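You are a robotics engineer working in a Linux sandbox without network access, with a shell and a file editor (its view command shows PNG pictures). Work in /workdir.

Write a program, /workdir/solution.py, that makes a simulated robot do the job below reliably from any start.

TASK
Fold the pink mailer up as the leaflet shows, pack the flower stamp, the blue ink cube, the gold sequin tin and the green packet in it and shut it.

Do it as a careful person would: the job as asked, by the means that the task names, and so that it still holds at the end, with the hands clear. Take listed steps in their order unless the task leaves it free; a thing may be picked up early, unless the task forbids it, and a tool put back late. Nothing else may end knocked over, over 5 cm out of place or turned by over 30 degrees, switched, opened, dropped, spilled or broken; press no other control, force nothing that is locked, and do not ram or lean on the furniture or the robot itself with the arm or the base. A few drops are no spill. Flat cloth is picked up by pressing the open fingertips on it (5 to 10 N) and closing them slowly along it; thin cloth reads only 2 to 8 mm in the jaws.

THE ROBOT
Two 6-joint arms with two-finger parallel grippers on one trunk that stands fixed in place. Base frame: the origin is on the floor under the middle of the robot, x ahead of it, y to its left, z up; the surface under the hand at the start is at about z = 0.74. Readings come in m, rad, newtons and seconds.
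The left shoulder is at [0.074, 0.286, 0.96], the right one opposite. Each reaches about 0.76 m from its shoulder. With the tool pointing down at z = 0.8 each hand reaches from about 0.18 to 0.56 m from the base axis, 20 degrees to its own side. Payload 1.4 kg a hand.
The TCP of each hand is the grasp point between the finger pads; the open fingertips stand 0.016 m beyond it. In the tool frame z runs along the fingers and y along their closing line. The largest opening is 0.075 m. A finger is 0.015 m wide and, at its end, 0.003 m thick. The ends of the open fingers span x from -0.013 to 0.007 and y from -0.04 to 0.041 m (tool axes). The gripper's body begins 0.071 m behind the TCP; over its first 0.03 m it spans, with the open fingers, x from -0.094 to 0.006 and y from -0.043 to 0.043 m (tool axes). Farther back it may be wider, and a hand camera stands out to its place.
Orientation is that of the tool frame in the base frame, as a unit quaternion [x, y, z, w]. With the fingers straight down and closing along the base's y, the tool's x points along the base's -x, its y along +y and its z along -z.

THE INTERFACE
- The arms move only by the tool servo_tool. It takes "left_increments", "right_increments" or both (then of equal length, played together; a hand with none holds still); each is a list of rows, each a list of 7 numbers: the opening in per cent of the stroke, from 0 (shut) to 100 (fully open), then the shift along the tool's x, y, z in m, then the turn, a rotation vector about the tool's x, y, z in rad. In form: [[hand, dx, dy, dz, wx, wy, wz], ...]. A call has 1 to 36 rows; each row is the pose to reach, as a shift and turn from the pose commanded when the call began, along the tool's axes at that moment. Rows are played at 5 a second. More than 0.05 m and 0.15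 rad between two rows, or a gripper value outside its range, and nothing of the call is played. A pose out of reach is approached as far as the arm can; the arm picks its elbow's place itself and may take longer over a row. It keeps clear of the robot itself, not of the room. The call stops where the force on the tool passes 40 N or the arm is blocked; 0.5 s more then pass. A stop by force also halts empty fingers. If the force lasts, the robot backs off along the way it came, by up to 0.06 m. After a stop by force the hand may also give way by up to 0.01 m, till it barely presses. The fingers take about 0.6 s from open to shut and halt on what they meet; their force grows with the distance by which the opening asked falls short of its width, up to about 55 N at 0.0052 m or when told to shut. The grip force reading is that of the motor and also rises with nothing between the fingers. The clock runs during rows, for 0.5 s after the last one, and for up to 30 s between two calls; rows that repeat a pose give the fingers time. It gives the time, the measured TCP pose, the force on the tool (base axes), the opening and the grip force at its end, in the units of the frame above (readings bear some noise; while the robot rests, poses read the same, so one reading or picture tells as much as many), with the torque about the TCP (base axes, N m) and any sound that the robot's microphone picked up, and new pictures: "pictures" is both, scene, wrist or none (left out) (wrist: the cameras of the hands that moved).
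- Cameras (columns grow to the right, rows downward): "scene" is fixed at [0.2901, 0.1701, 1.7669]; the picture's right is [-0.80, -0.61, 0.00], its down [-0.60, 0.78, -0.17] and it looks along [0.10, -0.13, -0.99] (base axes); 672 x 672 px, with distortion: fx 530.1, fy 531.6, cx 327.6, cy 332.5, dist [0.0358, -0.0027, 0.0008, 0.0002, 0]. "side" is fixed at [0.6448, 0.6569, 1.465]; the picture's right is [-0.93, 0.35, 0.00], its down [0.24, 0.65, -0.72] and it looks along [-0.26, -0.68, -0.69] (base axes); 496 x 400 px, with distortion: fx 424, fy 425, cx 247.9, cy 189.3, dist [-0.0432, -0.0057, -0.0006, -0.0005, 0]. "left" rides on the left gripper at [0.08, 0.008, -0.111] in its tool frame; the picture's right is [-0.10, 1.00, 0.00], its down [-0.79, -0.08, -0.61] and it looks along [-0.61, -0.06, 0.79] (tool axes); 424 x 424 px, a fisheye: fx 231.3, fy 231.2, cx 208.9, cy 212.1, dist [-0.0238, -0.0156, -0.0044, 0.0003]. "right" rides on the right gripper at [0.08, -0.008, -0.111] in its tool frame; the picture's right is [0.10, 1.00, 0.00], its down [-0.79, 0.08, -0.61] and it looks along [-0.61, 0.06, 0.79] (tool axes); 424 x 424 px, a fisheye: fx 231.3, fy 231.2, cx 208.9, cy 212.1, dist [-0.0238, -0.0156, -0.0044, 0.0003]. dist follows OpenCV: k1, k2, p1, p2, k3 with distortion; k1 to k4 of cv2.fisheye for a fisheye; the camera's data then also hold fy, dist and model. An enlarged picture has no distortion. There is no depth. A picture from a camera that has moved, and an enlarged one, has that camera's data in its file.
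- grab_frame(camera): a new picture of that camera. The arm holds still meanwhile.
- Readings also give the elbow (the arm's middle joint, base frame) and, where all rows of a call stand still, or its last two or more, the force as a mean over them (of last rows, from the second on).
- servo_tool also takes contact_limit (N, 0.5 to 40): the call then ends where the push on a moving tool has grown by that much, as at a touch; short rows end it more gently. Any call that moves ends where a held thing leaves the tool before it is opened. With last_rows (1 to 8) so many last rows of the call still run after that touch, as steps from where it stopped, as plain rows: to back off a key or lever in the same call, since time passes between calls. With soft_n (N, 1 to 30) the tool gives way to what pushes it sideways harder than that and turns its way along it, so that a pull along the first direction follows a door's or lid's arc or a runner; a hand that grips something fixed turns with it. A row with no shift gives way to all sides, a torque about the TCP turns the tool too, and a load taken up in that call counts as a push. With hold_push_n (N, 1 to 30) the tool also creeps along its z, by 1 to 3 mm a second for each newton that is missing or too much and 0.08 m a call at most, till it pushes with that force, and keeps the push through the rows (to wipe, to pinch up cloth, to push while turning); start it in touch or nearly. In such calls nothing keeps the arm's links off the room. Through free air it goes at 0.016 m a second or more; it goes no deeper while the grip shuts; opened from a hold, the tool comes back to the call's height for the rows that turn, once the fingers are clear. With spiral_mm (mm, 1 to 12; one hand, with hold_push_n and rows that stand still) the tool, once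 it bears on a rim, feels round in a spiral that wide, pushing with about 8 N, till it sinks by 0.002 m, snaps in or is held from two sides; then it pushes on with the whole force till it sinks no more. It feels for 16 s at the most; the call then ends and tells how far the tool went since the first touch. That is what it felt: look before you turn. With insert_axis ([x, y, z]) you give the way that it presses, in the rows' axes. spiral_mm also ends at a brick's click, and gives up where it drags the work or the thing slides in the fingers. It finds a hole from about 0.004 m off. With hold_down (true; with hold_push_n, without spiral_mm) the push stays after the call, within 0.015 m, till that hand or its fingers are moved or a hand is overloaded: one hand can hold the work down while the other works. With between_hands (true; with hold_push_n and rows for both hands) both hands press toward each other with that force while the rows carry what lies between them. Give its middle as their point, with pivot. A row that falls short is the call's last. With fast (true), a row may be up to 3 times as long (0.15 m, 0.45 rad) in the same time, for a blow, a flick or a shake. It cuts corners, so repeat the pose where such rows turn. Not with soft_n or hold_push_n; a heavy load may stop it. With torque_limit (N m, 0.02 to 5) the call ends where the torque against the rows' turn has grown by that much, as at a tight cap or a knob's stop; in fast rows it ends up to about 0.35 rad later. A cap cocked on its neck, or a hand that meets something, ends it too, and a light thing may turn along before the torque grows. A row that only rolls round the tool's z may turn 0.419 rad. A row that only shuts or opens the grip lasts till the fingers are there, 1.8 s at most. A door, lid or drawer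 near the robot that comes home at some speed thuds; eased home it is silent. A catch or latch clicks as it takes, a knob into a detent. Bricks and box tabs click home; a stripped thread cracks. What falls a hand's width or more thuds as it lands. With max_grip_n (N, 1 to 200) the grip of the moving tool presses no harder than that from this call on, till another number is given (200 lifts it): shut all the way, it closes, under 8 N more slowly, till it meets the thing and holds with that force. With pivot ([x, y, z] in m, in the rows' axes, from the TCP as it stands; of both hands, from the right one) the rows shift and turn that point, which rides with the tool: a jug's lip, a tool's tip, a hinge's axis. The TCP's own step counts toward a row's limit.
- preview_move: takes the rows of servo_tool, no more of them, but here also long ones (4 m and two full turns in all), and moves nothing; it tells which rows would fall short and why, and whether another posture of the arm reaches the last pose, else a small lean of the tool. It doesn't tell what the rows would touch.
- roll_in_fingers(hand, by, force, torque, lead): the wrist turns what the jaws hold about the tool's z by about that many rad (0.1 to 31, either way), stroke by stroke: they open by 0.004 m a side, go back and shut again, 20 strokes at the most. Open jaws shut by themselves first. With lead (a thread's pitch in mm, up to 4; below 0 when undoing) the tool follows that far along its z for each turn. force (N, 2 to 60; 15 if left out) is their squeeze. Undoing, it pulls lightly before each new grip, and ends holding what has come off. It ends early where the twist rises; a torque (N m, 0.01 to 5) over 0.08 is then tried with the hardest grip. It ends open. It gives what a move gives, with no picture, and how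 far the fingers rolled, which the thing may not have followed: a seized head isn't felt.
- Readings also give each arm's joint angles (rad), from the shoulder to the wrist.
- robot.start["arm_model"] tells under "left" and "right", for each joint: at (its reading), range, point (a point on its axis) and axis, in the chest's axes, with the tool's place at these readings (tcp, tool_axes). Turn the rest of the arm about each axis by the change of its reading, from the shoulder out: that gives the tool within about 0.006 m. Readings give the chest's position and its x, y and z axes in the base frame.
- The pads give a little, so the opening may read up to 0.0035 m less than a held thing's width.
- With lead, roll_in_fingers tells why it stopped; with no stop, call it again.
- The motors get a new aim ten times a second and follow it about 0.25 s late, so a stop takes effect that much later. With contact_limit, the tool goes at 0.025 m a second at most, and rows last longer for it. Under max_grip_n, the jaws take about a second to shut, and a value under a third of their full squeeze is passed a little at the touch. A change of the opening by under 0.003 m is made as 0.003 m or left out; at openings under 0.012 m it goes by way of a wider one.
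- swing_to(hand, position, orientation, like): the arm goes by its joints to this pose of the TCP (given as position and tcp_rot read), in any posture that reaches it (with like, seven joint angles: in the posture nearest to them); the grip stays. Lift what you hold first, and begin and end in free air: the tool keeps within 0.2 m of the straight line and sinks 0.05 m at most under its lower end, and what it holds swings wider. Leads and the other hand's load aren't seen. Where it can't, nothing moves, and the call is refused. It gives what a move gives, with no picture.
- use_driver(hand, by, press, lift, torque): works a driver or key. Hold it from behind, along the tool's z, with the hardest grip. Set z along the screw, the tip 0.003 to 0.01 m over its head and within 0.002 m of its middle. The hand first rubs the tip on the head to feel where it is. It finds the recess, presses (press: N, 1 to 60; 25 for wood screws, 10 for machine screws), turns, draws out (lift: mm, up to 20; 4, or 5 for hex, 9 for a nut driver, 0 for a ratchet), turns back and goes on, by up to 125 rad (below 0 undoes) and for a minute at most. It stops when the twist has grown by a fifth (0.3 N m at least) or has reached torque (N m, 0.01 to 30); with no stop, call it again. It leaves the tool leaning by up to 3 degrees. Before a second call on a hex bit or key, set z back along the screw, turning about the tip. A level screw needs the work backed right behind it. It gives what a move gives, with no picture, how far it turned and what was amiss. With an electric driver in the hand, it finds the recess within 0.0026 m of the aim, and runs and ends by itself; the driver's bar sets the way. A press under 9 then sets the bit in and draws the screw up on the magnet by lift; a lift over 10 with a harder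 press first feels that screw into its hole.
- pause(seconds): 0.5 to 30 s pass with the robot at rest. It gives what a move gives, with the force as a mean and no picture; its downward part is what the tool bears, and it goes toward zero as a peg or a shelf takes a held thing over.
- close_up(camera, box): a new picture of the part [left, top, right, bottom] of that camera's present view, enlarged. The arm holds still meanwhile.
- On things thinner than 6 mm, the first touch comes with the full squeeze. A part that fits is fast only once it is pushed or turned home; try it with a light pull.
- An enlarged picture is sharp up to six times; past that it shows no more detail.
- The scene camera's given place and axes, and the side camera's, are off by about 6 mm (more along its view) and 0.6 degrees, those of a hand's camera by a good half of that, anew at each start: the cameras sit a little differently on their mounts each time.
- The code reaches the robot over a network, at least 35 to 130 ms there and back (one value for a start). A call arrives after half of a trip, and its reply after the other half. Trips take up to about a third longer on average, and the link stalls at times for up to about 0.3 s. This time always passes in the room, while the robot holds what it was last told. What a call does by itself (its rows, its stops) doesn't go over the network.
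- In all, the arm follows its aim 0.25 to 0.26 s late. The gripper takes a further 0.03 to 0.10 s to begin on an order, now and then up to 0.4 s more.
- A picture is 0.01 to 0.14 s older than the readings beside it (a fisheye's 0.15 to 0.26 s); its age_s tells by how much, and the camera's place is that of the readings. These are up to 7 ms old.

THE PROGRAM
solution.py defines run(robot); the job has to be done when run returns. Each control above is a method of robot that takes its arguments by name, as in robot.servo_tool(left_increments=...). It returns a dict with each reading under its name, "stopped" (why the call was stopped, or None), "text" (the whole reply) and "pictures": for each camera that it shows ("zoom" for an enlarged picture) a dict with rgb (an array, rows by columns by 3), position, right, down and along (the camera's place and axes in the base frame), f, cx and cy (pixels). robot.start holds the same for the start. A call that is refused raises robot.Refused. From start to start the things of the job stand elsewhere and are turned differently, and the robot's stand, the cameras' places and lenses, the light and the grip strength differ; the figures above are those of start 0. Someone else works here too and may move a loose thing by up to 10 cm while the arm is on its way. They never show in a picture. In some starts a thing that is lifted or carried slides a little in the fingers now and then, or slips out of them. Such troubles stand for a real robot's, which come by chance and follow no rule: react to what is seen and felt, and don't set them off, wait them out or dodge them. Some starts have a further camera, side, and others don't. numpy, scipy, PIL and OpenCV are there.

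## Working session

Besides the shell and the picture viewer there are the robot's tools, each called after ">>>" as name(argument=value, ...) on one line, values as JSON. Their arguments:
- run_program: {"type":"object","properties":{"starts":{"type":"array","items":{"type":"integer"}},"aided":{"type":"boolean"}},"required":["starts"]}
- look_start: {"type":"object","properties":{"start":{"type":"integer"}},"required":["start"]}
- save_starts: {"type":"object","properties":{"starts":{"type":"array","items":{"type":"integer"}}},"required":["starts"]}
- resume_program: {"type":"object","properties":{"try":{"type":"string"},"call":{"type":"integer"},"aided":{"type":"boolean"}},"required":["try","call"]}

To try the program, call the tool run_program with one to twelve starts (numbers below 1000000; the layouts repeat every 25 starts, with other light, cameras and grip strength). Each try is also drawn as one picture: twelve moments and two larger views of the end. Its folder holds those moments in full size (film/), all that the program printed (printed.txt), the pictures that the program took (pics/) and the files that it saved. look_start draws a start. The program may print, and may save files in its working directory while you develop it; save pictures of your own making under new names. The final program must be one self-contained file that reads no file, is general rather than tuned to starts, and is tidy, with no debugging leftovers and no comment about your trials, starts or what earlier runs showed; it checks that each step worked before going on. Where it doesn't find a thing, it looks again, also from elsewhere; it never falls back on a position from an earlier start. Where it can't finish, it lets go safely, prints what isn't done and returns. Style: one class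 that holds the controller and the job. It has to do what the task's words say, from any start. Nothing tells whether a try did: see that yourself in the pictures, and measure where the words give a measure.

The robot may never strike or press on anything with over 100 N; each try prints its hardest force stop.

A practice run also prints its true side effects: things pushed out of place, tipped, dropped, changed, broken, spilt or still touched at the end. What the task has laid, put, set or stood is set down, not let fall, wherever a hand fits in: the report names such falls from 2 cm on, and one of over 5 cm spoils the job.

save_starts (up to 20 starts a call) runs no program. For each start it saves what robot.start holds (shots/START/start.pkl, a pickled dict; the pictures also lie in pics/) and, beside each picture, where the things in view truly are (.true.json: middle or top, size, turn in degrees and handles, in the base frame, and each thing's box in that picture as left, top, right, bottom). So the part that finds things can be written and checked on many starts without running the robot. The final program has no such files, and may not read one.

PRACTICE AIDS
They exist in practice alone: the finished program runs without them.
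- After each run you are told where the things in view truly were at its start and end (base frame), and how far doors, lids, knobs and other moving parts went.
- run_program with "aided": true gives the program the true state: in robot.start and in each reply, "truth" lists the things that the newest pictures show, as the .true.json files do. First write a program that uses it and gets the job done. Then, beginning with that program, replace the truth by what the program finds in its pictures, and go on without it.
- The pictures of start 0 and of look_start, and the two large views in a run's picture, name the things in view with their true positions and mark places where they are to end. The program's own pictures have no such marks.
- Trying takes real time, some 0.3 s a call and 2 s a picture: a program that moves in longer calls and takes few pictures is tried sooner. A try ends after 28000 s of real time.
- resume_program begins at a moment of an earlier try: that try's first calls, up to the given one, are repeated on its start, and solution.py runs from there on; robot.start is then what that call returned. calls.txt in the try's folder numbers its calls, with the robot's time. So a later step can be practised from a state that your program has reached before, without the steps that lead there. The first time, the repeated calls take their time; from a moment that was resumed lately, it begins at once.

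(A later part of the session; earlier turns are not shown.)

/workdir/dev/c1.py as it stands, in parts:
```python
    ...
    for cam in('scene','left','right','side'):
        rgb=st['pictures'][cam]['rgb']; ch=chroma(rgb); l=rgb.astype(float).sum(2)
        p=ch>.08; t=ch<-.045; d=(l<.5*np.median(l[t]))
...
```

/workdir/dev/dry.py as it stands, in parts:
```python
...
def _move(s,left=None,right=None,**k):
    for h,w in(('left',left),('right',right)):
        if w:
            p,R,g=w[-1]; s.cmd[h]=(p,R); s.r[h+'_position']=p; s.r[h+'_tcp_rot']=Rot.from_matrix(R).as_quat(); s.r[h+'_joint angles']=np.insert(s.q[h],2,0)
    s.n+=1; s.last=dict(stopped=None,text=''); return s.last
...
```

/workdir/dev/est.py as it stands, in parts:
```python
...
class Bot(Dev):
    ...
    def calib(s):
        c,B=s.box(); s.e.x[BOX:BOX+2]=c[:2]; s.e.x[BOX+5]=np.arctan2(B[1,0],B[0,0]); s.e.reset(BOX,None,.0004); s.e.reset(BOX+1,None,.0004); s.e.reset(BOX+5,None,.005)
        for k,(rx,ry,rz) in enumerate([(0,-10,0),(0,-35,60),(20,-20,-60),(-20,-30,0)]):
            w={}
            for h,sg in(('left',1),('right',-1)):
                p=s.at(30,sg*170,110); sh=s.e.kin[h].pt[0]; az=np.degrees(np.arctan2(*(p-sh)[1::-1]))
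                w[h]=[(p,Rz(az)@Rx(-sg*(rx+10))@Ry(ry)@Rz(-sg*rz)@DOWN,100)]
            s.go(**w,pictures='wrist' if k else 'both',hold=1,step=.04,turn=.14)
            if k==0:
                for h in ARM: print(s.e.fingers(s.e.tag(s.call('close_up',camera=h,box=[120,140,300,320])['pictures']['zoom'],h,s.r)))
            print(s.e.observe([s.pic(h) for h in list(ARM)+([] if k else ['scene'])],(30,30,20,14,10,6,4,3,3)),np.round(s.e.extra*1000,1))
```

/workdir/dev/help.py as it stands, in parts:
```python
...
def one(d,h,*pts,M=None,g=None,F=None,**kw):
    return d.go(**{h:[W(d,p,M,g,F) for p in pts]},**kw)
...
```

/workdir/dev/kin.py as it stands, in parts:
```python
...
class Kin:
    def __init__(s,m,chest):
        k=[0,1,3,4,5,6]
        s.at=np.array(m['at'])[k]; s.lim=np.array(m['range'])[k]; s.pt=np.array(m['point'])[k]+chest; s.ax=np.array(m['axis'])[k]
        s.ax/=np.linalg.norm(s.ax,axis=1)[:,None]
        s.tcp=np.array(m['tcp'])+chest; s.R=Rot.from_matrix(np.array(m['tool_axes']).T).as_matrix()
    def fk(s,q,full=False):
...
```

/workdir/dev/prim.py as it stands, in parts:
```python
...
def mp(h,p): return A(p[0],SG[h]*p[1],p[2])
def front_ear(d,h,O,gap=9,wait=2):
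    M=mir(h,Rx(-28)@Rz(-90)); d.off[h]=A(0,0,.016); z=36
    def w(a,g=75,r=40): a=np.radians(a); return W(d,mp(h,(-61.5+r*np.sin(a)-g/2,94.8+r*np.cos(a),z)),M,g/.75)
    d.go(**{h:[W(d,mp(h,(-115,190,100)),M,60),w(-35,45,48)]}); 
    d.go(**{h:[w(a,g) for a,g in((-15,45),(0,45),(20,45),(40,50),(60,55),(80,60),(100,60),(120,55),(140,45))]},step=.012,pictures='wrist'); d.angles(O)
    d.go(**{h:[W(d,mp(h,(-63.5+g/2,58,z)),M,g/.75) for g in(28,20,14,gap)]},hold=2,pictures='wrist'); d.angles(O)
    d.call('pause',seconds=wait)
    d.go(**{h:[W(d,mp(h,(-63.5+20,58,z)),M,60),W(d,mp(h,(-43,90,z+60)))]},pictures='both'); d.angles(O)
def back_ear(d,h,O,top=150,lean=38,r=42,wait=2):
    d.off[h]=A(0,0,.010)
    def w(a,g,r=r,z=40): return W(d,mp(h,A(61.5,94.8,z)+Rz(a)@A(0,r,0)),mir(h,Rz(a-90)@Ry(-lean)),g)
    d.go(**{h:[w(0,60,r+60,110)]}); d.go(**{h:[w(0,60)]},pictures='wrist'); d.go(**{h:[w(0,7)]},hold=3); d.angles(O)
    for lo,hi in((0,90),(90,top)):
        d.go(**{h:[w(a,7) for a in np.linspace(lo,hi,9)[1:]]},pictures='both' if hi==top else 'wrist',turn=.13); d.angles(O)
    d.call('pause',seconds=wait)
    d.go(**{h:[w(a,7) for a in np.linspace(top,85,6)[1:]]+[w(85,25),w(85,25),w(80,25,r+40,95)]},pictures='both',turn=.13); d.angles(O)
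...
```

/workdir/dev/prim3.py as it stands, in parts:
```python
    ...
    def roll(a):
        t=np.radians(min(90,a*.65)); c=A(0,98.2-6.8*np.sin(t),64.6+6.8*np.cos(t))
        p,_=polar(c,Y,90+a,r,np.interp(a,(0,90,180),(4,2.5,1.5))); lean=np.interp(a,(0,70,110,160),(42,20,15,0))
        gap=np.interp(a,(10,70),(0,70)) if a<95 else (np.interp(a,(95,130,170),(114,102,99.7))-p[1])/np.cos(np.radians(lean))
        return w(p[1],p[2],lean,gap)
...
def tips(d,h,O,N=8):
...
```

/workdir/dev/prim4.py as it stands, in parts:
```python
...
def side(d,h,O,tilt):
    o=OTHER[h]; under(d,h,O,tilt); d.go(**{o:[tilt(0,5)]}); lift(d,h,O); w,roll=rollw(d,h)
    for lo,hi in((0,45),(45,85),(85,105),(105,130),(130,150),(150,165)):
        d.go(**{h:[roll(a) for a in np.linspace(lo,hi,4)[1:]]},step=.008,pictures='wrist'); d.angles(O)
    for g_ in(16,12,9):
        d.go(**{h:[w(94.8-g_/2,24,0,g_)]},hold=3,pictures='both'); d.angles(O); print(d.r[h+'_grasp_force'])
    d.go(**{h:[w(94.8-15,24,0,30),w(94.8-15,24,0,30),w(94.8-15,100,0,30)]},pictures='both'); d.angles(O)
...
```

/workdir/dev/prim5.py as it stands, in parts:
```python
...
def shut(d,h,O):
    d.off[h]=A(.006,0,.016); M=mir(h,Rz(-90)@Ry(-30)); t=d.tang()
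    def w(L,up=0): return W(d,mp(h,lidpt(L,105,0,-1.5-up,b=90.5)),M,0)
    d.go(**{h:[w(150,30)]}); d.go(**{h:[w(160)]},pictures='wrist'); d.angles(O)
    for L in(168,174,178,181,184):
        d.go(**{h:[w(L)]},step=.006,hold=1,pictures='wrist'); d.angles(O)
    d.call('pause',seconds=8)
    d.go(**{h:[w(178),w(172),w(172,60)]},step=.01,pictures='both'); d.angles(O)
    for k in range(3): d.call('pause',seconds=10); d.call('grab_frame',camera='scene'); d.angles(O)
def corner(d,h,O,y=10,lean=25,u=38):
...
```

View /workdir/v/a.png

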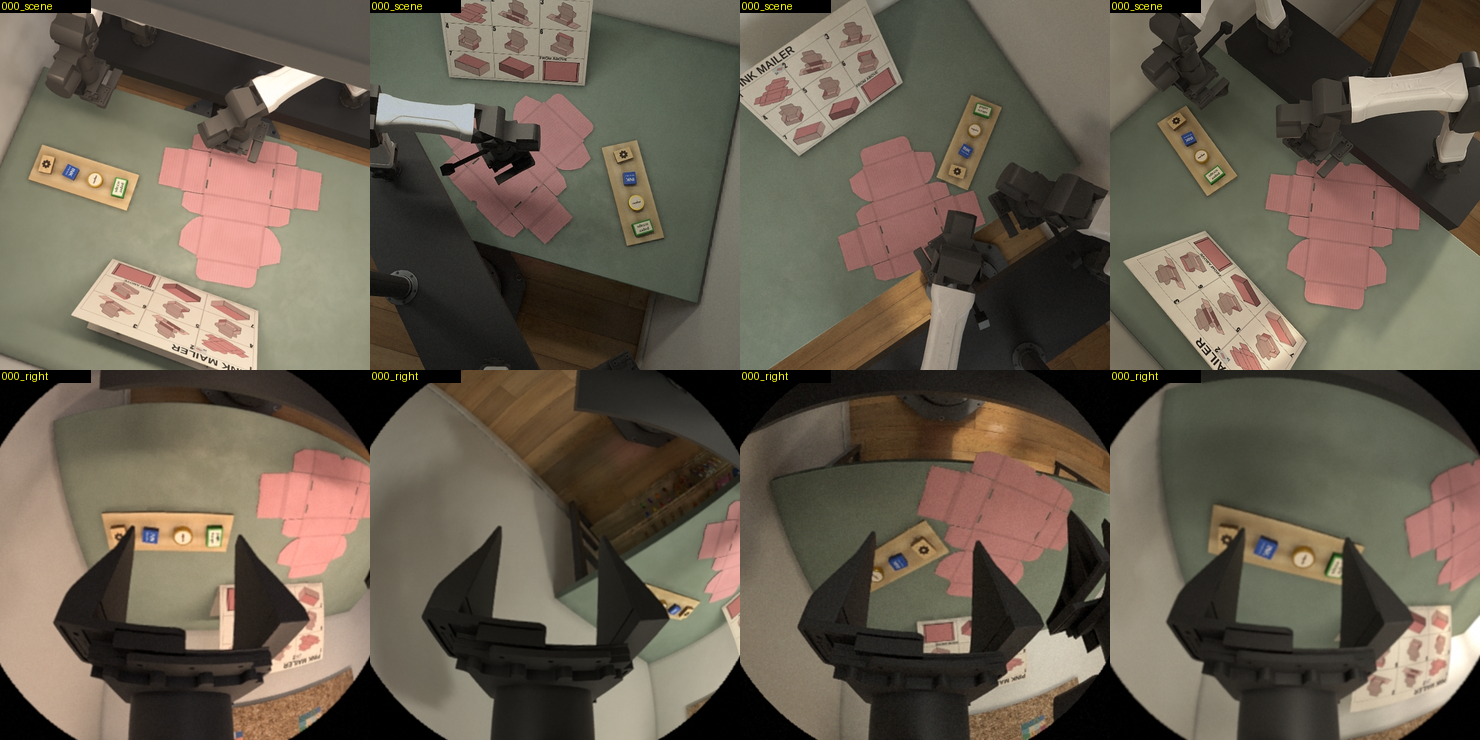

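```bash
mkdir -p /workdir/src && cd /workdir/src && cat > a_base.py <<'E'
"""Folds the pink mailer up, packs the four goods in it and shuts it.

Lengths are in mm, forces in N and angles in degrees (joints and the state
estimate are in radians). The mailer's frame has its origin on the table under
the middle of its base, x toward the lid and y to the left. Waypoints in that
frame are written for the left hand and are mirrored for the right one.
"""
import itertools
import re
from types import SimpleNamespace

import cv2
import numpy as np
from scipy.spatial.transform import Rotation

TABLE = 740.0
X, Y, Z = np.eye(3)
NONE = np.zeros(3)
DOWN = np.diag([-1.0, 1.0, -1.0])
HANDS = ("left", "right")
OTHER = {"left": "right", "right": "left"}
MIRROR = {"left": np.eye(3), "right": np.diag([1.0, -1.0, 1.0])}


# ---------------------------------------------------------------- geometry

def vec(*values):
    return np.array(values, float)


def rotation(vector):
    return cv2.Rodrigues(np.asarray(vector, float))[0]


def rotvec(matrix):
    return Rotation.from_matrix(matrix).as_rotvec()


def Rx(angle):
    return rotation(X * np.radians(angle))


def Ry(angle):
    return rotation(Y * np.radians(angle))


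def Rz(angle):
    return rotation(Z * np.radians(angle))


def bearing(vector):
    return np.degrees(np.arctan2(vector[1], vector[0]))


def wrapped(angle):
    return (angle + 180) % 360 - 180


def sweep(first, last, pitch):
    """Values from first to last, no more than pitch apart."""
    return np.linspace(first, last, int(np.ceil(abs(last - first) / pitch)) + 1)


def arc(hinge, flat, angle, radius, behind=0.0):
    """A point on, or behind, a flap that lay along flat and has risen by angle."""
    c, s = np.cos(np.radians(angle)), np.sin(np.radians(angle))
    return hinge + radius * (flat * c + Z * s) + behind * (flat * s - Z * c)


def at(tip=None, turn=None, gap=None, push=None):
    """A waypoint: place, turn from fingers-down, opening and force. None keeps the last."""
    return tuple(None if part is None else np.asarray(part, float) for part in (tip, turn, gap, push))


def table_pose(x, y, heading):
    return vec(x, y, TABLE), Rz(heading)


# -------------------------------------------------------------- the mailer

def blank_panels():
    """Each panel of the die-cut blank with its parent, hinge and outline."""
    def flipped(points):
        return [(x, -y) for x, y in points][::-1]

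    notch = [(-124.3 + 11 * np.cos(a), 11 * np.sin(a)) for a in np.radians(sweep(90, -90, 30))]
    corner = [(277.5 + 22 * np.sin(a), 60.2 + 22 * np.cos(a)) for a in np.radians(sweep(90, 0, 22.5))]
    halves = {
        "base": (None, 0.0, 1, [(61.5, 98.2), (-61.5, 98.2)]),
        "front": ("base", -61.5, 1, [(-61.5, 94.8), (-124.3, 94.8)] + notch[:4]),
        "back": ("base", 61.5, -1, [(124.7, 94.8), (61.5, 94.8)]),
        "lid": ("back", 124.7, -1, [(243.8, 87.4), (124.7, 87.4)]),
        "tuck": ("lid", 243.8, -1, corner[::-1] + [(243.8, 82.2)]),
    }
    sides = {
        "front_ear": ("front", [(-122, 94.8), (-64.3, 94.8), (-64.3, 148), (-68, 152), (-106, 152), (-120, 127)]),
        "back_ear": ("back", [(64.3, 94.8), (122, 94.8), (120, 127), (106, 152), (68, 152), (64.3, 148)]),
        "outer": ("base", [(-61.5, 98.2), (61.5, 98.2), (62.8, 105), (62.8, 161.3), (-62.8, 161.3), (-62.8, 105)]),
        "top": ("outer", [(-58.7, 161.3), (58.7, 161.3), (58.4, 168.1), (-58.4, 168.1)]),
        "inner": ("top", [(-58.4, 168.1), (58.4, 168.1), (55.8, 228.5), (44.5, 228.5), (42.5, 231.5), (22.5, 231.5),
                          (20.5, 228.5), (-20.5, 228.5), (-22.5, 231.5), (-42.5, 231.5), (-44.5, 228.5),
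                          (-55.8, 228.5)]),
        "wing": ("lid", [(127, 87.4), (236, 87.4), (217.5, 140.5), (177, 140.5), (163, 132.5), (151, 124),
                         (139, 112.5), (132, 104), (128, 96)]),
    }
    panels = {name: panel(parent, vec(x, 0, 1.5), sign * Y, half + flipped(half))
              for name, (parent, x, sign, half) in halves.items()}
    for hand, sign in zip(HANDS, (1, -1)):
        for name, (parent, points) in sides.items():
            panels[f"{hand}_{name}"] = panel(f"{hand}_{parent}" if parent in sides else parent,
                                             vec(0, sign * points[0][1], 1.5), sign * X,
                                             points if sign > 0 else flipped(points))
    return panels


def panel(parent, hinge, axis, points):
    """A panel, with points along its rim and the outward direction at each."""
    corners = np.c_[np.array(points, float), np.full(len(points), 1.5)]
    rim, outward, outline = [], [], []
    for a, b in zip(corners, np.roll(corners, -1, 0)):
        length = np.linalg.norm(b - a)
        if length > 0.1:
            count = max(1, round(length / 4))
            rim += [a + (b - a) * (i + 0.5) / count for i in range(count)]
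            outward += [np.cross(b - a, Z) / length] * count
            outline += [a + (b - a) * t for t in sweep(0, 1, 15 / length)[:-1]]
    return SimpleNamespace(parent=parent, hinge=hinge, axis=axis, rim=np.array(rim),
                           outward=np.array(outward), outline=np.array(outline))


PANELS = blank_panels()
HINGES = list(PANELS)[1:]
SLOTS = [panel(None, NONE, X, [(x - 12.5, y - 2.2), (x - 12.5, y + 2.2), (x + 12.5, y + 2.2), (x + 12.5, y - 2.2)])
         for x in (-32.5, 32.5) for y in (-91.4, 91.4)]
FRONT_HINGE, BACK_HINGE = PANELS["front"].hinge, PANELS["back"].hinge
SIDE_HINGE, WING_HINGE = PANELS["left_outer"].hinge, PANELS["left_wing"].hinge


def hangs_on(name, hinge):
    return name is not None and (name == hinge or hangs_on(PANELS[name].parent, hinge))


def panel_pose(name, **angles):
    """The turn and shift that take a panel from the flat blank to its folded place."""
    flap = PANELS[name]
    if flap.parent is None:
        return np.eye(3), NONE
    turn, shift = panel_pose(flap.parent, **angles)
    fold = rotation(flap.axis * np.radians(angles.get(name, 0.0)))
    return turn @ fold, turn @ (flap.hinge - fold @ flap.hinge) + shift


def on_panel(name, point, **angles):
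    turn, shift = panel_pose(name, **angles)
    return turn @ point + shift


# ---------------------------------------------------------------- the arms

FULL_GAP = 75.0
TIP, HEEL, PAD = vec(0, 0, 16), vec(6, 0, 16), vec(-5, 0, 2)
JOINT_STIFFNESS = vec(180, 280, 110, 11.5, 14, 9) * 1000
LINK_MASSES = vec(1.5, 1.0, 0.45, 0.4, 0.7)
MOVING_JOINTS = [0, 1, 3, 4, 5, 6]


def arm_chain(model, chest):
    def joints(key):
        return np.array(model[key], float)[MOVING_JOINTS]

    axes = joints("axis")
    return SimpleNamespace(at=joints("at"), range=joints("range"), points=1000 * (joints("point") + chest),
                           axes=axes / np.linalg.norm(axes, axis=1)[:, None],
                           tcp=1000 * (np.array(model["tcp"]) + chest),
                           turn=Rotation.from_matrix(np.array(model["tool_axes"]).T).as_matrix())


def forward(chain, joints):
    """The tool's place and turn, and a point and the axis of each joint."""
    turn, shift, points, axes = np.eye(3), NONE, [], []
    for point, axis, change in zip(chain.points, chain.axes, joints - chain.at):
        points.append(turn @ point + shift)
        axes.append(turn @ axis)
        step = rotation(axis * change)
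        shift = shift + turn @ (point - step @ point)
        turn = turn @ step
    return turn @ chain.tcp + shift, turn @ chain.turn, np.array(points), np.array(axes)


def inverse(chain, place, turn, joints, sag, spot):
    """Joints that bring a spot of the tool to a pose, and what is missed. The turn gives way first."""
    low, high = chain.range[:, 0] + 0.03, chain.range[:, 1] - 0.03
    low[2] = 0.36
    low, high = low + sag, high + sag
    for weight in (200.0, 15.0):
        for _ in range(25):
            tcp, now, points, axes = forward(chain, joints)
            here = tcp + now @ spot
            error = np.r_[place - here, weight * cv2.Rodrigues(turn @ now.T)[0].ravel()]
            if np.linalg.norm(error) < 0.1:
                return joints, 0.0, 0.0
            jacobian = np.c_[np.cross(axes, here - points), weight * axes].T
            free = np.ones(6, bool)
            for _ in range(3):
                used = jacobian * free
                change = np.linalg.solve(used.T @ used + 2.5e-4 * weight ** 2 * np.eye(6), used.T @ error)
                stuck = ((joints <= low) & (change < 0)) | ((joints >= high) & (change > 0))
                if not (stuck & free).any():
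                    break
                free &= ~stuck
            joints = np.clip(joints + change * min(1, 0.3 / (abs(change).max() + 1e-12)), low, high)
            if abs(change).max() < 1e-3:
                break
    return joints, np.linalg.norm(error[:3]), np.degrees(np.linalg.norm(error[3:]) / weight)


def weight_torques(chain, joints):
    """What the arm's own weight asks of joints two to five, in N m."""
    tcp, turn, points, axes = forward(chain, joints)
    middles = np.vstack([(points[1:4] + points[2:5]) / 2, points[4], tcp + turn @ vec(-44, 0, -90)])
    levers = [LINK_MASSES[j - 1:] @ (middles[j - 1:] - points[j]) for j in range(1, 5)]
    return -0.00981 * np.cross(axes[1:5], levers)[:, 2]


def pad_corner(turn, side, gap):
    """The lowest corner of the fingertip that stands on the given side."""
    tool = turn @ DOWN
    return vec(6 if tool[2, 0] < 0 else -4.9, np.sign(tool[:, 1] @ side) * gap / 2, 16)


# ------------------------------------------------------------ the estimate

# Per arm: shift and turn of its mount, joint offsets, sag, shift and turn of its camera.
ARM_STATE = {"left": 0, "right": 21}
SCENE_STATE, BOX_STATE = 42, 48
HINGE_STATE = {name: 54 + i for i, name in enumerate(HINGES)}
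STATE_SIZE = 54 + len(HINGES)


def first_estimate():
    state = np.zeros(STATE_SIZE)
    for first in ARM_STATE.values():
        state[first + 11:first + 15] = 0.0005, 0.0018, 0.008, 0.012
    state[BOX_STATE + 2] = TABLE
    arm = np.r_[8, 8, 4, np.radians([0.3, 0.6, 1, 1, 1, 2.5, 2.5, 2.5]), 0.001, 0.0015, 0.005, 0.008,
                4, 4, 4, np.radians([0.3] * 3)]
    spread = np.r_[arm, arm, 6, 6, 9, np.radians([0.6] * 3), 100, 100, 0.1, 1e-4, 1e-4, 0.3, [1e-3] * len(HINGES)]
    return state, np.diag(spread ** 2)


def robust_step(jacobian, misses, weight, scale, prior, pull):
    """One Gauss-Newton step with Cauchy weights; gives the step and the information after it."""
    step = np.zeros(jacobian.shape[1])
    for _ in range(5):
        weights = weight / (scale ** 2 + (misses - jacobian @ step) ** 2)
        information = jacobian.T @ (jacobian * weights[:, None]) + prior
        step = np.linalg.solve(information, jacobian.T @ (weights * misses) - prior @ pull)
    return step, information


# ---------------------------------------------------------------- pictures

def project(view, points):
    x, y, z = ((np.reshape(points, (-1, 3)) - view["place"]) @ view["axes"]).T
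    dist = view.get("dist")
    if view.get("model") == "fisheye":
        radius = np.hypot(x, y) + 1e-12
        angle = np.minimum(np.arctan2(radius, z), 1.35)
        scale = angle * np.polyval([*dist[::-1], 1], angle ** 2) / radius
        x, y = x * scale, y * scale
    else:
        x, y = x / np.maximum(z, 5), y / np.maximum(z, 5)
        if dist is not None:
            r2 = x * x + y * y
            scale = np.polyval([dist[4], dist[1], dist[0], 1], r2)
            x, y = (x * scale + 2 * dist[2] * x * y + dist[3] * (r2 + 2 * x * x),
                    y * scale + 2 * dist[3] * x * y + dist[2] * (r2 + 2 * y * y))
    return np.c_[view["f"] * x + view["cx"], view.get("fy", view["f"]) * y + view["cy"]]


def sample(image, pixels, outside=np.nan):
    pixels = pixels.astype(np.float32)
    return cv2.remap(image, pixels[..., 0], pixels[..., 1], cv2.INTER_LINEAR, borderValue=outside)


def from_above(view, image, xs, ys, height, outside=0.0):
    """An image laid out on a level grid, rows along x and columns along y."""
    grid = np.stack(np.meshgrid(xs, ys, [height], indexing="ij"), -1)
    return sample(image, project(view, grid).reshape(len(xs), len(ys), 2), outside)


def fill(mask, pixels, value=1):
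    cv2.fillPoly(mask, [np.round(np.clip(pixels, -3e3, 3e3) * 8).astype(np.int32)], value, cv2.LINE_8, 3)


def image_normals(view, points, along):
    """The pixels of points on an edge, and the edge's normal there."""
    pixels = project(view, points)
    tangent = project(view, points + along) - pixels
    return pixels, tangent[:, ::-1] * vec(1, -1) / (np.linalg.norm(tangent, axis=1)[:, None] + 1e-9)


def finger_edges(gap):
    """Points on the outline of the fingertips, the way each edge runs, and which finger it is of."""
    edges = [((6, 0, 16), (-4.9, 0, 16), 4), ((-4.9, 0, 16), (-16, 0, 4), 8), ((-16, 0, 4), (-26.6, 0, -13), 12),
             ((6, 2.9, 16), (6, 0, 16), 3), ((6, 7.66, -10.9), (6, 2.9, 16), 12),
             ((6, 15.6, -30), (6, 7.66, -10.9), 12)]
    points = np.vstack([a + np.outer(np.linspace(0.15, 0.85, n), np.subtract(b, a)) for a, b, n in edges])
    along = np.vstack([np.tile(np.subtract(b, a) / 100, (n, 1)) for a, b, n in edges])
    points, flip = points + Y * gap / 2, MIRROR["right"]
    return np.r_[points, points @ flip], np.r_[along, along @ flip], np.repeat([1, -1], len(points))


def silhouette(view, poses):
    """The mask of the posed panels in a view."""
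    mask = np.zeros(view["pink"].shape, np.uint8)
    for name, (turn, shift) in poses.items():
        outline = PANELS[name].outline @ turn.T + shift
        for face in (-1.5, 0, 1.5):
            fill(mask, project(view, outline + face * turn[:, 2]))
        if name == "base":
            for slot in SLOTS:
                fill(mask, project(view, slot.outline @ turn.T + shift), 0)
    return mask


def silhouette_edges(view, poses):
    """Rim points that stand against the background: place, pixel, outward normal and panel."""
    parts = []
    for name, flap in [*PANELS.items(), *(("base", slot) for slot in SLOTS)]:
        turn, shift = poses[name]
        rim, outward, face = flap.rim @ turn.T + shift, flap.outward @ turn.T, 1.5 * turn[:, 2]
        middle, normals = image_normals(view, rim, np.cross(turn[:, 2], outward))
        normals *= np.where(((project(view, rim + outward) - middle) * normals).sum(1) < 0, -1, 1)[:, None]
        rim = rim + np.where(((project(view, rim + face) - middle) * normals).sum(1) < 0, -1, 1)[:, None] * face
        parts.append((rim, project(view, rim), normals, np.full(len(rim), name)))
    rim, pixels, normals, names = map(np.concatenate, zip(*parts))
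    rays = rim - view["place"]
    beside = sample(silhouette(view, poses).astype(np.float32), pixels[:, None] + vec(1.8, 2.8)[:, None] * normals[:, None])
    keep = (rays @ view["axes"][:, 2] > 0.45 * np.linalg.norm(rays, axis=1)) & (beside.max(1) < 0.5)
    return rim[keep], pixels[keep], normals[keep], names[keep]


def pink_edges(view, pixels, normals, reach):
    """How far along each normal the pink ends, and whether it was seen to end against no hand."""
    offsets = np.arange(-reach - 2, reach + 2.01, 0.5)
    grid = pixels[:, None] + offsets[:, None] * normals[:, None]
    pink, light = sample(view["pink"], grid), sample(view["light"], grid)
    drop = np.nan_to_num(pink[:, :-4] - pink[:, 4:])
    drop[light[:, 4:] < 0.4 * light[:, :-4]] = 0
    offsets = offsets[2:-2]
    best = np.clip((drop * np.exp(-0.5 * (offsets / reach / 1.5) ** 2)).argmax(1), 1, len(offsets) - 2)
    before, peak, after = (drop[np.arange(len(best)), best + k] for k in (-1, 0, 1))
    fraction = np.clip(0.5 * (before - after) / np.minimum(before - 2 * peak + after, -1e-9), -1, 1)
    return offsets[best] + 0.5 * fraction, peak > 0.05
E
cat > b_control.py <<'E'


class Packer:
    """Drives the two arms, keeps an estimate of them and of the mailer, and does the job."""

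    def __init__(self, robot):
        self.robot = robot
        self.reading = dict(robot.start)
        chest = np.array(robot.start["chest position"])
        self.chains = {hand: arm_chain(robot.start["arm_model"][hand], chest) for hand in HANDS}
        self.state, self.covariance = first_estimate()
        self.joints, self.sent, self.pushes, self.astray = {}, {}, {}, set()
        self.gaps = {hand: FULL_GAP for hand in HANDS}
        self.spots = {hand: TIP for hand in HANDS}
        self.lose_command()
        self.clicks = 0
        self.room = None
        self.places = {}

    # ------------------------------------------------------------ readings

    def call(self, name, **arguments):
        try:
            reply = getattr(self.robot, name)(**arguments)
        except self.robot.Refused as refusal:
            raise RuntimeError(f"{name} was refused: {refusal}") from refusal
        self.reading.update(reply)
        self.clicks += str(reply.get("heard")).count("click")
        return reply

    def read_joints(self, hand):
        return np.array(self.reading[f"{hand}_joint angles"], float)[MOVING_JOINTS]

    def read_pose(self, hand):
        return (1000 * np.array(self.reading[f"{hand}_position"]),
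                Rotation.from_quat(self.reading[f"{hand}_tcp_rot"]).as_matrix())

    def gap(self, hand):
        return 1000 * self.reading[f"{hand}_finger_gap"]

    def borne(self, hand):
        """The upward force on a hand."""
        return self.reading[f"{hand}_contact_force"][2]

    # ----------------------------------------- where the hands truly stand

    def sag(self, hand, torques, state):
        arm = state[ARM_STATE[hand]:]
        return np.r_[0, arm[6:11]] + np.r_[0, arm[11:15] * torques, 0]

    def tool_pose(self, hand, joints, state=None, torques=None):
        """The true pose of a tool whose motors read these joints."""
        state = self.state if state is None else state
        chain, arm = self.chains[hand], state[ARM_STATE[hand]:]
        torques = weight_torques(chain, joints) if torques is None else torques
        tcp, turn = forward(chain, joints + self.sag(hand, torques, state))[:2]
        mount = rotation(arm[3:6])
        return mount @ (tcp - chain.points[0]) + chain.points[0] + arm[:3], mount @ turn

    def solve(self, hand, place, turn, joints):
        """Motor angles that truly bring the hand's spot to a pose, and what is missed."""
        chain, arm = self.chains[hand], self.state[ARM_STATE[hand]:]
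        back = rotation(arm[3:6]).T
        sag = self.sag(hand, weight_torques(chain, joints), self.state)
        place = back @ (place - chain.points[0] - arm[:3]) + chain.points[0]
        joints, short, askew = inverse(chain, place, back @ turn, joints + sag, sag, self.spots[hand])
        return joints - self.sag(hand, weight_torques(chain, joints - sag), self.state), short, askew

    def aim(self, hand):
        tcp, turn = self.tool_pose(hand, self.joints[hand])
        return tcp + turn @ self.spots[hand], turn

    def spot(self, hand):
        tcp, turn = self.tool_pose(hand, self.read_joints(hand))
        return tcp + turn @ self.spots[hand], turn

    def use(self, hand, spot):
        """Names the point of the tool that the next waypoints are for."""
        self.spots[hand] = MIRROR[hand] @ spot

    def local(self, hand, point):
        origin, axes = self.box_pose()
        return (point - origin) @ axes @ MIRROR[hand]

    def in_base(self, hand, waypoint, pose=None):
        origin, axes = pose or self.box_pose()
        axes = axes @ MIRROR[hand]
        tip, turn, gap, push = waypoint
        return at(None if tip is None else origin + axes @ tip,
                  None if turn is None else axes @ turn @ MIRROR[hand] @ DOWN,
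                  gap, None if push is None else axes @ push)

    def reaches(self, hand, place, turn, spare=15.0):
        """Whether a pose in the base frame is within easy reach, with the wrist clear of the trunk."""
        outward = Rz(bearing(place - self.chains[hand].points[0])) @ X
        easy = vec(np.radians(bearing(outward)), 0.7, 1.6, 0.9, 1.57, 0.0)
        _, short, askew = self.solve(hand, place + spare * outward, turn, easy)
        return short < 1 and askew < 0.5 and (place - 190 * turn[:, 2])[0] > 205

    def posture(self, hand, tips, turns):
        """The first of some turns with which the hand reaches all the tips."""
        for turn in turns:
            if all(self.reaches(hand, *self.in_base(hand, at(tip, turn))[:2]) for tip in tips):
                return turn
        raise RuntimeError(f"the {hand} hand does not reach the mailer")

    # -------------------------------------------------------------- moving

    def lose_command(self):
        """Goes on from the readings where the commanded pose is not known."""
        for hand in HANDS:
            self.joints[hand], self.sent[hand] = self.read_joints(hand), self.read_pose(hand)
            self.pushes[hand] = NONE
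            self.astray.add(hand)

    def regain_command(self, hand):
        """Makes the commanded pose known again. The hand must be in free air."""
        if hand in self.astray:
            tcp, turn = forward(self.chains[hand], self.joints[hand])[:2]
            self.call("swing_to", hand=hand, position=(tcp / 1000).tolist(),
                      orientation=Rotation.from_matrix(turn).as_quat().tolist())
            self.sent[hand] = tcp, turn
            self.astray.discard(hand)

    def interpolate(self, ways, step, swing):
        """Cuts the hands' ways into rows; the hands pass their waypoints together."""
        now = {hand: (*self.aim(hand), self.gaps[hand], self.pushes[hand]) for hand in ways}
        rows = {hand: [] for hand in ways}
        for waypoints in itertools.zip_longest(*ways.values(), fillvalue=at()):
            goals = {hand: [old if new is None else new for old, new in zip(now[hand], waypoint)]
                     for hand, waypoint in zip(ways, waypoints)}
            changes = {hand: (goal[0] - now[hand][0], rotvec(now[hand][1].T @ goal[1]),
                              goal[2] - now[hand][2], goal[3] - now[hand][3]) for hand, goal in goals.items()}
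            count = max(1, *(int(np.ceil(np.linalg.norm(part) / most - 1e-6)) for change in changes.values()
                             for part, most in zip(change, (step, np.radians(swing), FULL_GAP, 4.0))))
            for hand, (shift, twist, opening, force) in changes.items():
                tip, turn, gap, push = now[hand]
                rows[hand] += [(tip + t * shift, turn @ rotation(t * twist), gap + t * opening, push + t * force)
                               for t in np.arange(1, count + 1) / count]
            now = goals
        return rows

    def commands(self, hand, rows):
        """The pose to command for each row: the soft joints are led by what its force takes."""
        chain, joints, poses = self.chains[hand], self.joints[hand], []
        for tip, turn, gap, push in rows:
            joints, short, askew = self.solve(hand, tip, turn, joints)
            if short > 4 or askew > 25:
                raise RuntimeError(f"a place is out of the {hand} hand's reach")
            tcp, tool, points, axes = forward(chain, joints)
            lead = np.cross(axes, tcp + tool @ self.spots[hand] - points) @ push / JOINT_STIFFNESS
            poses.append((*forward(chain, joints + lead)[:2], float(gap)))
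        return poses, joints

    def play(self, poses, options):
        """Sends poses to the robot, with rows put in between where two lie far apart."""
        rows, last = {hand: [] for hand in poses}, dict(self.sent)
        for row in zip(*poses.values()):
            changes = {hand: (tcp - last[hand][0], rotvec(last[hand][1].T @ turn), gap)
                       for hand, (tcp, turn, gap) in zip(poses, row)}
            count = 1 + max(int(max(np.linalg.norm(shift) / 49, np.linalg.norm(twist) / 0.148))
                            for shift, twist, _ in changes.values())
            for hand, (shift, twist, gap) in changes.items():
                tcp, turn = last[hand]
                rows[hand] += [(tcp + t * shift, turn @ rotation(t * twist), gap) for t in np.arange(1, count + 1) / count]
                last[hand] = rows[hand][-1][:2]
        for first in range(0, len(next(iter(rows.values()))), 36):
            increments = {}
            for hand in rows:
                origin, axes = self.sent[hand]
                increments[f"{hand}_increments"] = [
                    np.r_[np.clip(100 * gap / FULL_GAP, 0, 100), (tcp - origin) @ axes / 1000, rotvec(axes.T @ turn)].tolist()
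                    for tcp, turn, gap in rows[hand][first:first + 36]]
            reply = self.call("servo_tool", **increments, **options)
            if reply["stopped"] and "left the tool" in reply["stopped"]:
                done = first + int(re.search(r"row (\d+)", reply["stopped"]).group(1)) - 1
                self.astray.update(rows)
                self.sent.update({hand: self.read_pose(hand) for hand in rows})
                return self.play({hand: rows[hand][done:] for hand in rows}, options)
            if reply["stopped"] or "out of reach" in reply["text"]:
                self.lose_command()
                raise RuntimeError(reply["stopped"] or "a pose was out of reach")
            self.sent.update({hand: rows[hand][first:first + 36][-1][:2] for hand in rows})

    def travel(self, ways, step=25.0, swing=6.3, dwell=0, grip=None):
        """Moves hands through waypoints in the base frame."""
        rows = self.interpolate(ways, step, swing)
        plans = {hand: self.commands(hand, rows[hand]) for hand in rows}
        for hand in rows:
            self.joints[hand], self.gaps[hand], self.pushes[hand] = plans[hand][1], *rows[hand][-1][2:]
        self.play({hand: poses + poses[-1:] * dwell for hand, (poses, _) in plans.items()},
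                  {} if grip is None else {"max_grip_n": grip})

    def together(self, ways, **options):
        self.travel({hand: [self.in_base(hand, waypoint) for waypoint in way] for hand, way in ways.items()}, **options)

    def go(self, hand, *way, **options):
        self.together({hand: way}, **options)

    def wait(self, seconds):
        self.call("pause", seconds=seconds)
E
cat > c_vision.py <<'E'

    # -------------------------------------------------------------- seeing

    def box_pose(self, state=None):
        box = (self.state if state is None else state)[BOX_STATE:]
        return box[:3].copy(), rotation([box[3], box[4], 0]) @ rotation(box[5] * Z)

    def box_place(self):
        """The mailer's x, y and heading."""
        box = self.state[BOX_STATE:]
        return vec(box[0], box[1], wrapped(np.degrees(box[5])))

    def angle(self, name):
        return np.degrees(self.state[HINGE_STATE[name]])

    def panel_poses(self, state):
        origin, axes = self.box_pose(state)
        angles = {name: np.degrees(state[i]) for name, i in HINGE_STATE.items()}
        poses = {name: panel_pose(name, **angles) for name in PANELS}
        return {name: (axes @ turn, axes @ shift + origin) for name, (turn, shift) in poses.items()}

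    def assume(self, index, value, spread):
        self.covariance[index, :] = self.covariance[:, index] = 0
        self.state[index], self.covariance[index, index] = value, spread ** 2

    def assume_place(self, place, spread=15.0):
        self.assume(BOX_STATE, place[0], spread)
        self.assume(BOX_STATE + 1, place[1], spread)
        self.assume(BOX_STATE + 5, np.radians(place[2]), spread / 150)

    def assume_angles(self, angles, spread=4.0):
        for name, angle in angles.items():
            self.assume(HINGE_STATE[name], np.radians(angle), np.radians(spread))

    def picture(self, camera, box=None):
        """A new picture, with its pinkness and with what the arm read at the time."""
        if box is None:
            shot = self.call("grab_frame", camera=camera)["pictures"][camera]
        else:
            shot = self.call("close_up", camera=camera, box=[int(edge) for edge in box])["pictures"]["zoom"]
        colour = cv2.GaussianBlur(shot["rgb"].astype(np.float32), (0, 0), 0.7)
        light = colour.sum(2)
        picture = dict(shot, camera=camera, colour=colour, light=light,
                       pink=(light - 3 * colour[..., 1]) / (light + 40),
                       told=(1000 * np.asarray(shot["position"]), np.c_[shot["right"], shot["down"], shot["along"]]))
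        if camera in HANDS:
            joints, (tcp, turn) = self.read_joints(camera), self.read_pose(camera)
            place, axes = picture["told"]
            picture.update(joints=joints, torques=weight_torques(self.chains[camera], joints),
                           mount=((place - tcp) @ turn, turn.T @ axes))
        return picture

    def camera_pose(self, picture, state):
        camera = picture["camera"]
        if camera not in HANDS:
            place, axes = picture["told"]
            return place + state[SCENE_STATE:SCENE_STATE + 3], rotation(state[SCENE_STATE + 3:SCENE_STATE + 6]) @ axes
        tcp, turn = self.tool_pose(camera, picture["joints"], state, picture["torques"])
        place, axes = picture["mount"]
        arm = state[ARM_STATE[camera]:]
        return tcp + turn @ (place + arm[15:18]), turn @ rotation(arm[18:21]) @ axes

    def view(self, picture, state=None, play=np.zeros(6)):
        place, axes = self.camera_pose(picture, self.state if state is None else state)
        return dict(picture, place=place + play[:3], axes=rotation(play[3:]) @ axes)

    def fit_fingers(self, hand):
        """Finds how a hand's camera sits from the outline of its own fingertips."""
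        picture = self.picture(hand, (120, 140, 300, 320))
        points, along, finger = finger_edges(self.gap(hand))
        light = cv2.GaussianBlur(picture["light"], (0, 0), 0.7)
        mount = slice(ARM_STATE[hand] + 15, ARM_STATE[hand] + 21)
        state, prior = self.state.copy(), np.linalg.inv(self.covariance)

        def seated(error):
            return dict(picture, place=picture["mount"][0] + error[:3], axes=rotation(error[3:]) @ picture["mount"][1])

        for reach in (30, 30, 20, 12, 8, 5, 4, 4):
            pixels, normals = image_normals(seated(state[mount]), points, along)
            normals *= -finger[:, None]
            offsets = np.arange(-reach - 2, reach + 2.01, 0.25)
            profile = sample(light, pixels[:, None] + offsets[:, None] * normals[:, None])
            rise = np.nan_to_num(profile[:, 8:] - profile[:, :-8])
            jacobian = np.zeros((len(points), STATE_SIZE))
            jacobian[:, mount] = np.transpose([((project(seated(state[mount] + nudge), points) - pixels) * normals).sum(1)
                                               for nudge in 1e-5 * np.eye(6)]) / 1e-5
            step, information = robust_step(jacobian, offsets[4:-4][rise.argmax(1)], 0.5 * (rise.max(1) > 25),
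                                            max(0.7, reach / 4), prior, state - self.state)
            state += step
        self.state, self.covariance = state, np.linalg.inv(information)

    def edge_terms(self, picture, state, first, poses, reach):
        """The misses of the mailer's outline in a picture and how they change with the state."""
        view = self.view(picture, state, state[first:first + 6])
        rim, pixels, normals, names = silhouette_edges(view, poses)
        if len(rim) < 3:
            return np.zeros((0, len(state))), np.zeros(0)
        misses, seen = pink_edges(view, pixels, normals, reach)
        rim, pixels, normals, names = rim[seen], pixels[seen], normals[seen], names[seen]
        slope = np.transpose([((project(view, rim + 0.1 * axis) - pixels) * normals).sum(1) for axis in (X, Y, Z)]) / 0.1
        by_camera = -np.c_[slope, np.cross(rim - view["place"], slope)]
        jacobian = np.zeros((len(rim), len(state)))
        jacobian[:, first:first + 6] = by_camera
        place, axes = self.camera_pose(picture, state)
        own = ARM_STATE.get(picture["camera"], SCENE_STATE)
        for i in range(own, own + (21 if picture["camera"] in HANDS else 6)):
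            nudged = state.copy()
            nudged[i] += 1e-5
            new_place, new_axes = self.camera_pose(picture, nudged)
            twist = new_axes @ np.linalg.inv(axes)
            jacobian[:, i] = by_camera @ np.r_[new_place - place, twist[2, 1], twist[0, 2], twist[1, 0]] / 1e-5
        jacobian[:, BOX_STATE:BOX_STATE + 6] = np.c_[slope, np.cross(rim - self.box_pose(state)[0], slope)]
        for hinge, i in HINGE_STATE.items():
            moves = np.isin(names, [name for name in PANELS if hangs_on(name, hinge)])
            turn, shift = poses[hinge]
            levers = rim[moves] - turn @ PANELS[hinge].hinge - shift
            jacobian[moves, i] = np.cross(levers, slope[moves]) @ turn @ PANELS[hinge].axis
        return jacobian, misses[seen]

    def fit(self, pictures, reaches):
        """Fits arms, cameras and mailer to its outline; gives the new estimate and the share of edges that agree."""
        start = np.r_[self.state, np.zeros(6 * len(pictures))]
        play = np.concatenate([np.repeat((0.6, 0.002) if picture["camera"] in HANDS else (0.2, 0.0003), 3)
                               for picture in pictures])
        prior = np.diag(np.r_[np.zeros(STATE_SIZE), play ** -2])
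        prior[:STATE_SIZE, :STATE_SIZE] = np.linalg.inv(self.covariance)
        state = start.copy()
        for reach in reaches:
            poses = self.panel_poses(state)
            jacobian, misses = map(np.concatenate, zip(*(
                self.edge_terms(picture, state, STATE_SIZE + 6 * k, poses, reach) for k, picture in enumerate(pictures))))
            step, information = robust_step(jacobian, misses, 0.3, max(0.6, reach / 4), prior, state - start)
            state += step
        covariance = np.linalg.inv(information)[:STATE_SIZE, :STATE_SIZE]
        return state[:STATE_SIZE], covariance, (abs(misses) < 1.2).sum() / (len(misses) + 20)

    def agreement(self, views, state):
        """How much pink, less how much table, the mailer would cover in the views."""
        poses = self.panel_poses(state)
        return sum(float(view["evidence"][silhouette(view, poses) > 0].sum()) for view in views)

    def evidence(self, picture):
        pink = picture["pink"]
        return dict(self.view(picture), evidence=np.clip(pink / 0.04 - 1, 0, 1) - np.clip(-pink / 0.03 - 0.3, 0, 1))

    def search_hinge(self, pictures, name, low, high):
        views, trial = [self.evidence(picture) for picture in pictures], self.state.copy()
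        scores = {}
        for angle in sweep(low, high, 4):
            trial[HINGE_STATE[name]] = np.radians(angle)
            scores[angle] = self.agreement(views, trial) - 0.3 * abs(angle - self.angle(name))
        self.assume_angles({name: max(scores, key=scores.get)})

    def search_box(self, picture, headings):
        """Finds the mailer, in its present shape, anywhere on the table in a scene picture."""
        view, pitch = self.evidence(picture), 4.0
        xs, ys = np.arange(-200, 1100, pitch), np.arange(-700, 900, pitch)
        evidence = from_above(view, view["evidence"], xs, ys, TABLE)
        around, trial, best = np.arange(-320, 321, pitch), self.state.copy(), (0.0, None)
        x, y = trial[BOX_STATE:BOX_STATE + 2]
        for heading in headings:
            trial[BOX_STATE + 5] = np.radians(heading)
            mask = silhouette(view, self.panel_poses(trial)).astype(np.float32)
            shape = from_above(view, mask, x + around, y + around, TABLE)
            scores = cv2.matchTemplate(evidence, shape, cv2.TM_CCORR)
            i, j = np.unravel_index(scores.argmax(), scores.shape)
            if scores[i, j] > max(best[0], 0.25 * shape.sum()):
                best = scores[i, j], (xs[i] - around[0], ys[j] - around[0], heading)
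        if best[1] is None:
            raise RuntimeError("the mailer is not seen")
        return vec(*best[1])

    def look(self, cameras=("scene",) + HANDS, **loose):
        """Measures the mailer's place and its hinges; loose ones are sought between two angles."""
        pictures = [self.picture(camera) for camera in cameras]
        place = self.box_place()
        if "scene" in cameras:
            found = self.search_box(pictures[0], place[2] + sweep(-28, 28, 4))
            if np.linalg.norm((found - place) * (1, 1, 2)) > 15:
                place = found
        self.assume_place(place)
        self.assume_angles({name: self.angle(name) for name in HINGES if abs(self.angle(name)) > 3}, 3.0)
        for reaches in ((20, 14, 10, 6), (8, 6, 4, 3, 3)):
            for name, (low, high) in loose.items():
                self.search_hinge(pictures, name, low, high)
            state, covariance, share = self.fit(pictures, reaches)
            self.state[BOX_STATE:] = state[BOX_STATE:]
        if share < 0.5:
            raise RuntimeError("the mailer does not look as expected")
        self.state, self.covariance = state, covariance

    def map_room(self, picture):
        """For each spot of the table, the distance to the nearest thing other than the blank."""
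        view = self.view(picture)
        red, green = picture["colour"][..., 0], picture["colour"][..., 1]
        warmth = (red - green) / (red + green + 25)
        blank = silhouette(view, self.panel_poses(self.state))
        margin, ring = (cv2.dilate(blank, np.ones((size, size), np.uint8)) for size in (9, 41))
        table = np.percentile(warmth[ring > margin], 25)
        taken = ((warmth > table + 0.06) & (margin == 0)).astype(np.uint8)
        for hand in HANDS:
            tcp, _, points, _ = forward(self.chains[hand], self.read_joints(hand))
            for a, b, radius in zip(points[1:5], [*points[2:5], tcp], (70, 60, 70, 115)):
                ends = np.round(project(view, [a, b])).astype(int).tolist()
                cv2.line(taken, *ends, 0, int(2 * radius * view["f"] / np.linalg.norm(a - view["place"])))
        taken = from_above(view, taken, np.arange(0, 1000, 4.0), np.arange(-500, 700, 4.0), TABLE)
        taken = cv2.morphologyEx(taken, cv2.MORPH_OPEN, np.ones((4, 4), np.uint8))
        self.room = 4 * cv2.distanceTransform(1 - taken, cv2.DIST_L2, 5) - 4 * cv2.distanceTransform(taken, cv2.DIST_L2, 5)

    def clearance(self, place, points):
        origin, axes = table_pose(*place)
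        x, y, _ = (points @ axes.T + origin).T
        return sample(self.room, np.c_[(y + 500) / 4, x / 4][None], 0.0).min()
E
```

```text
(no output)
```

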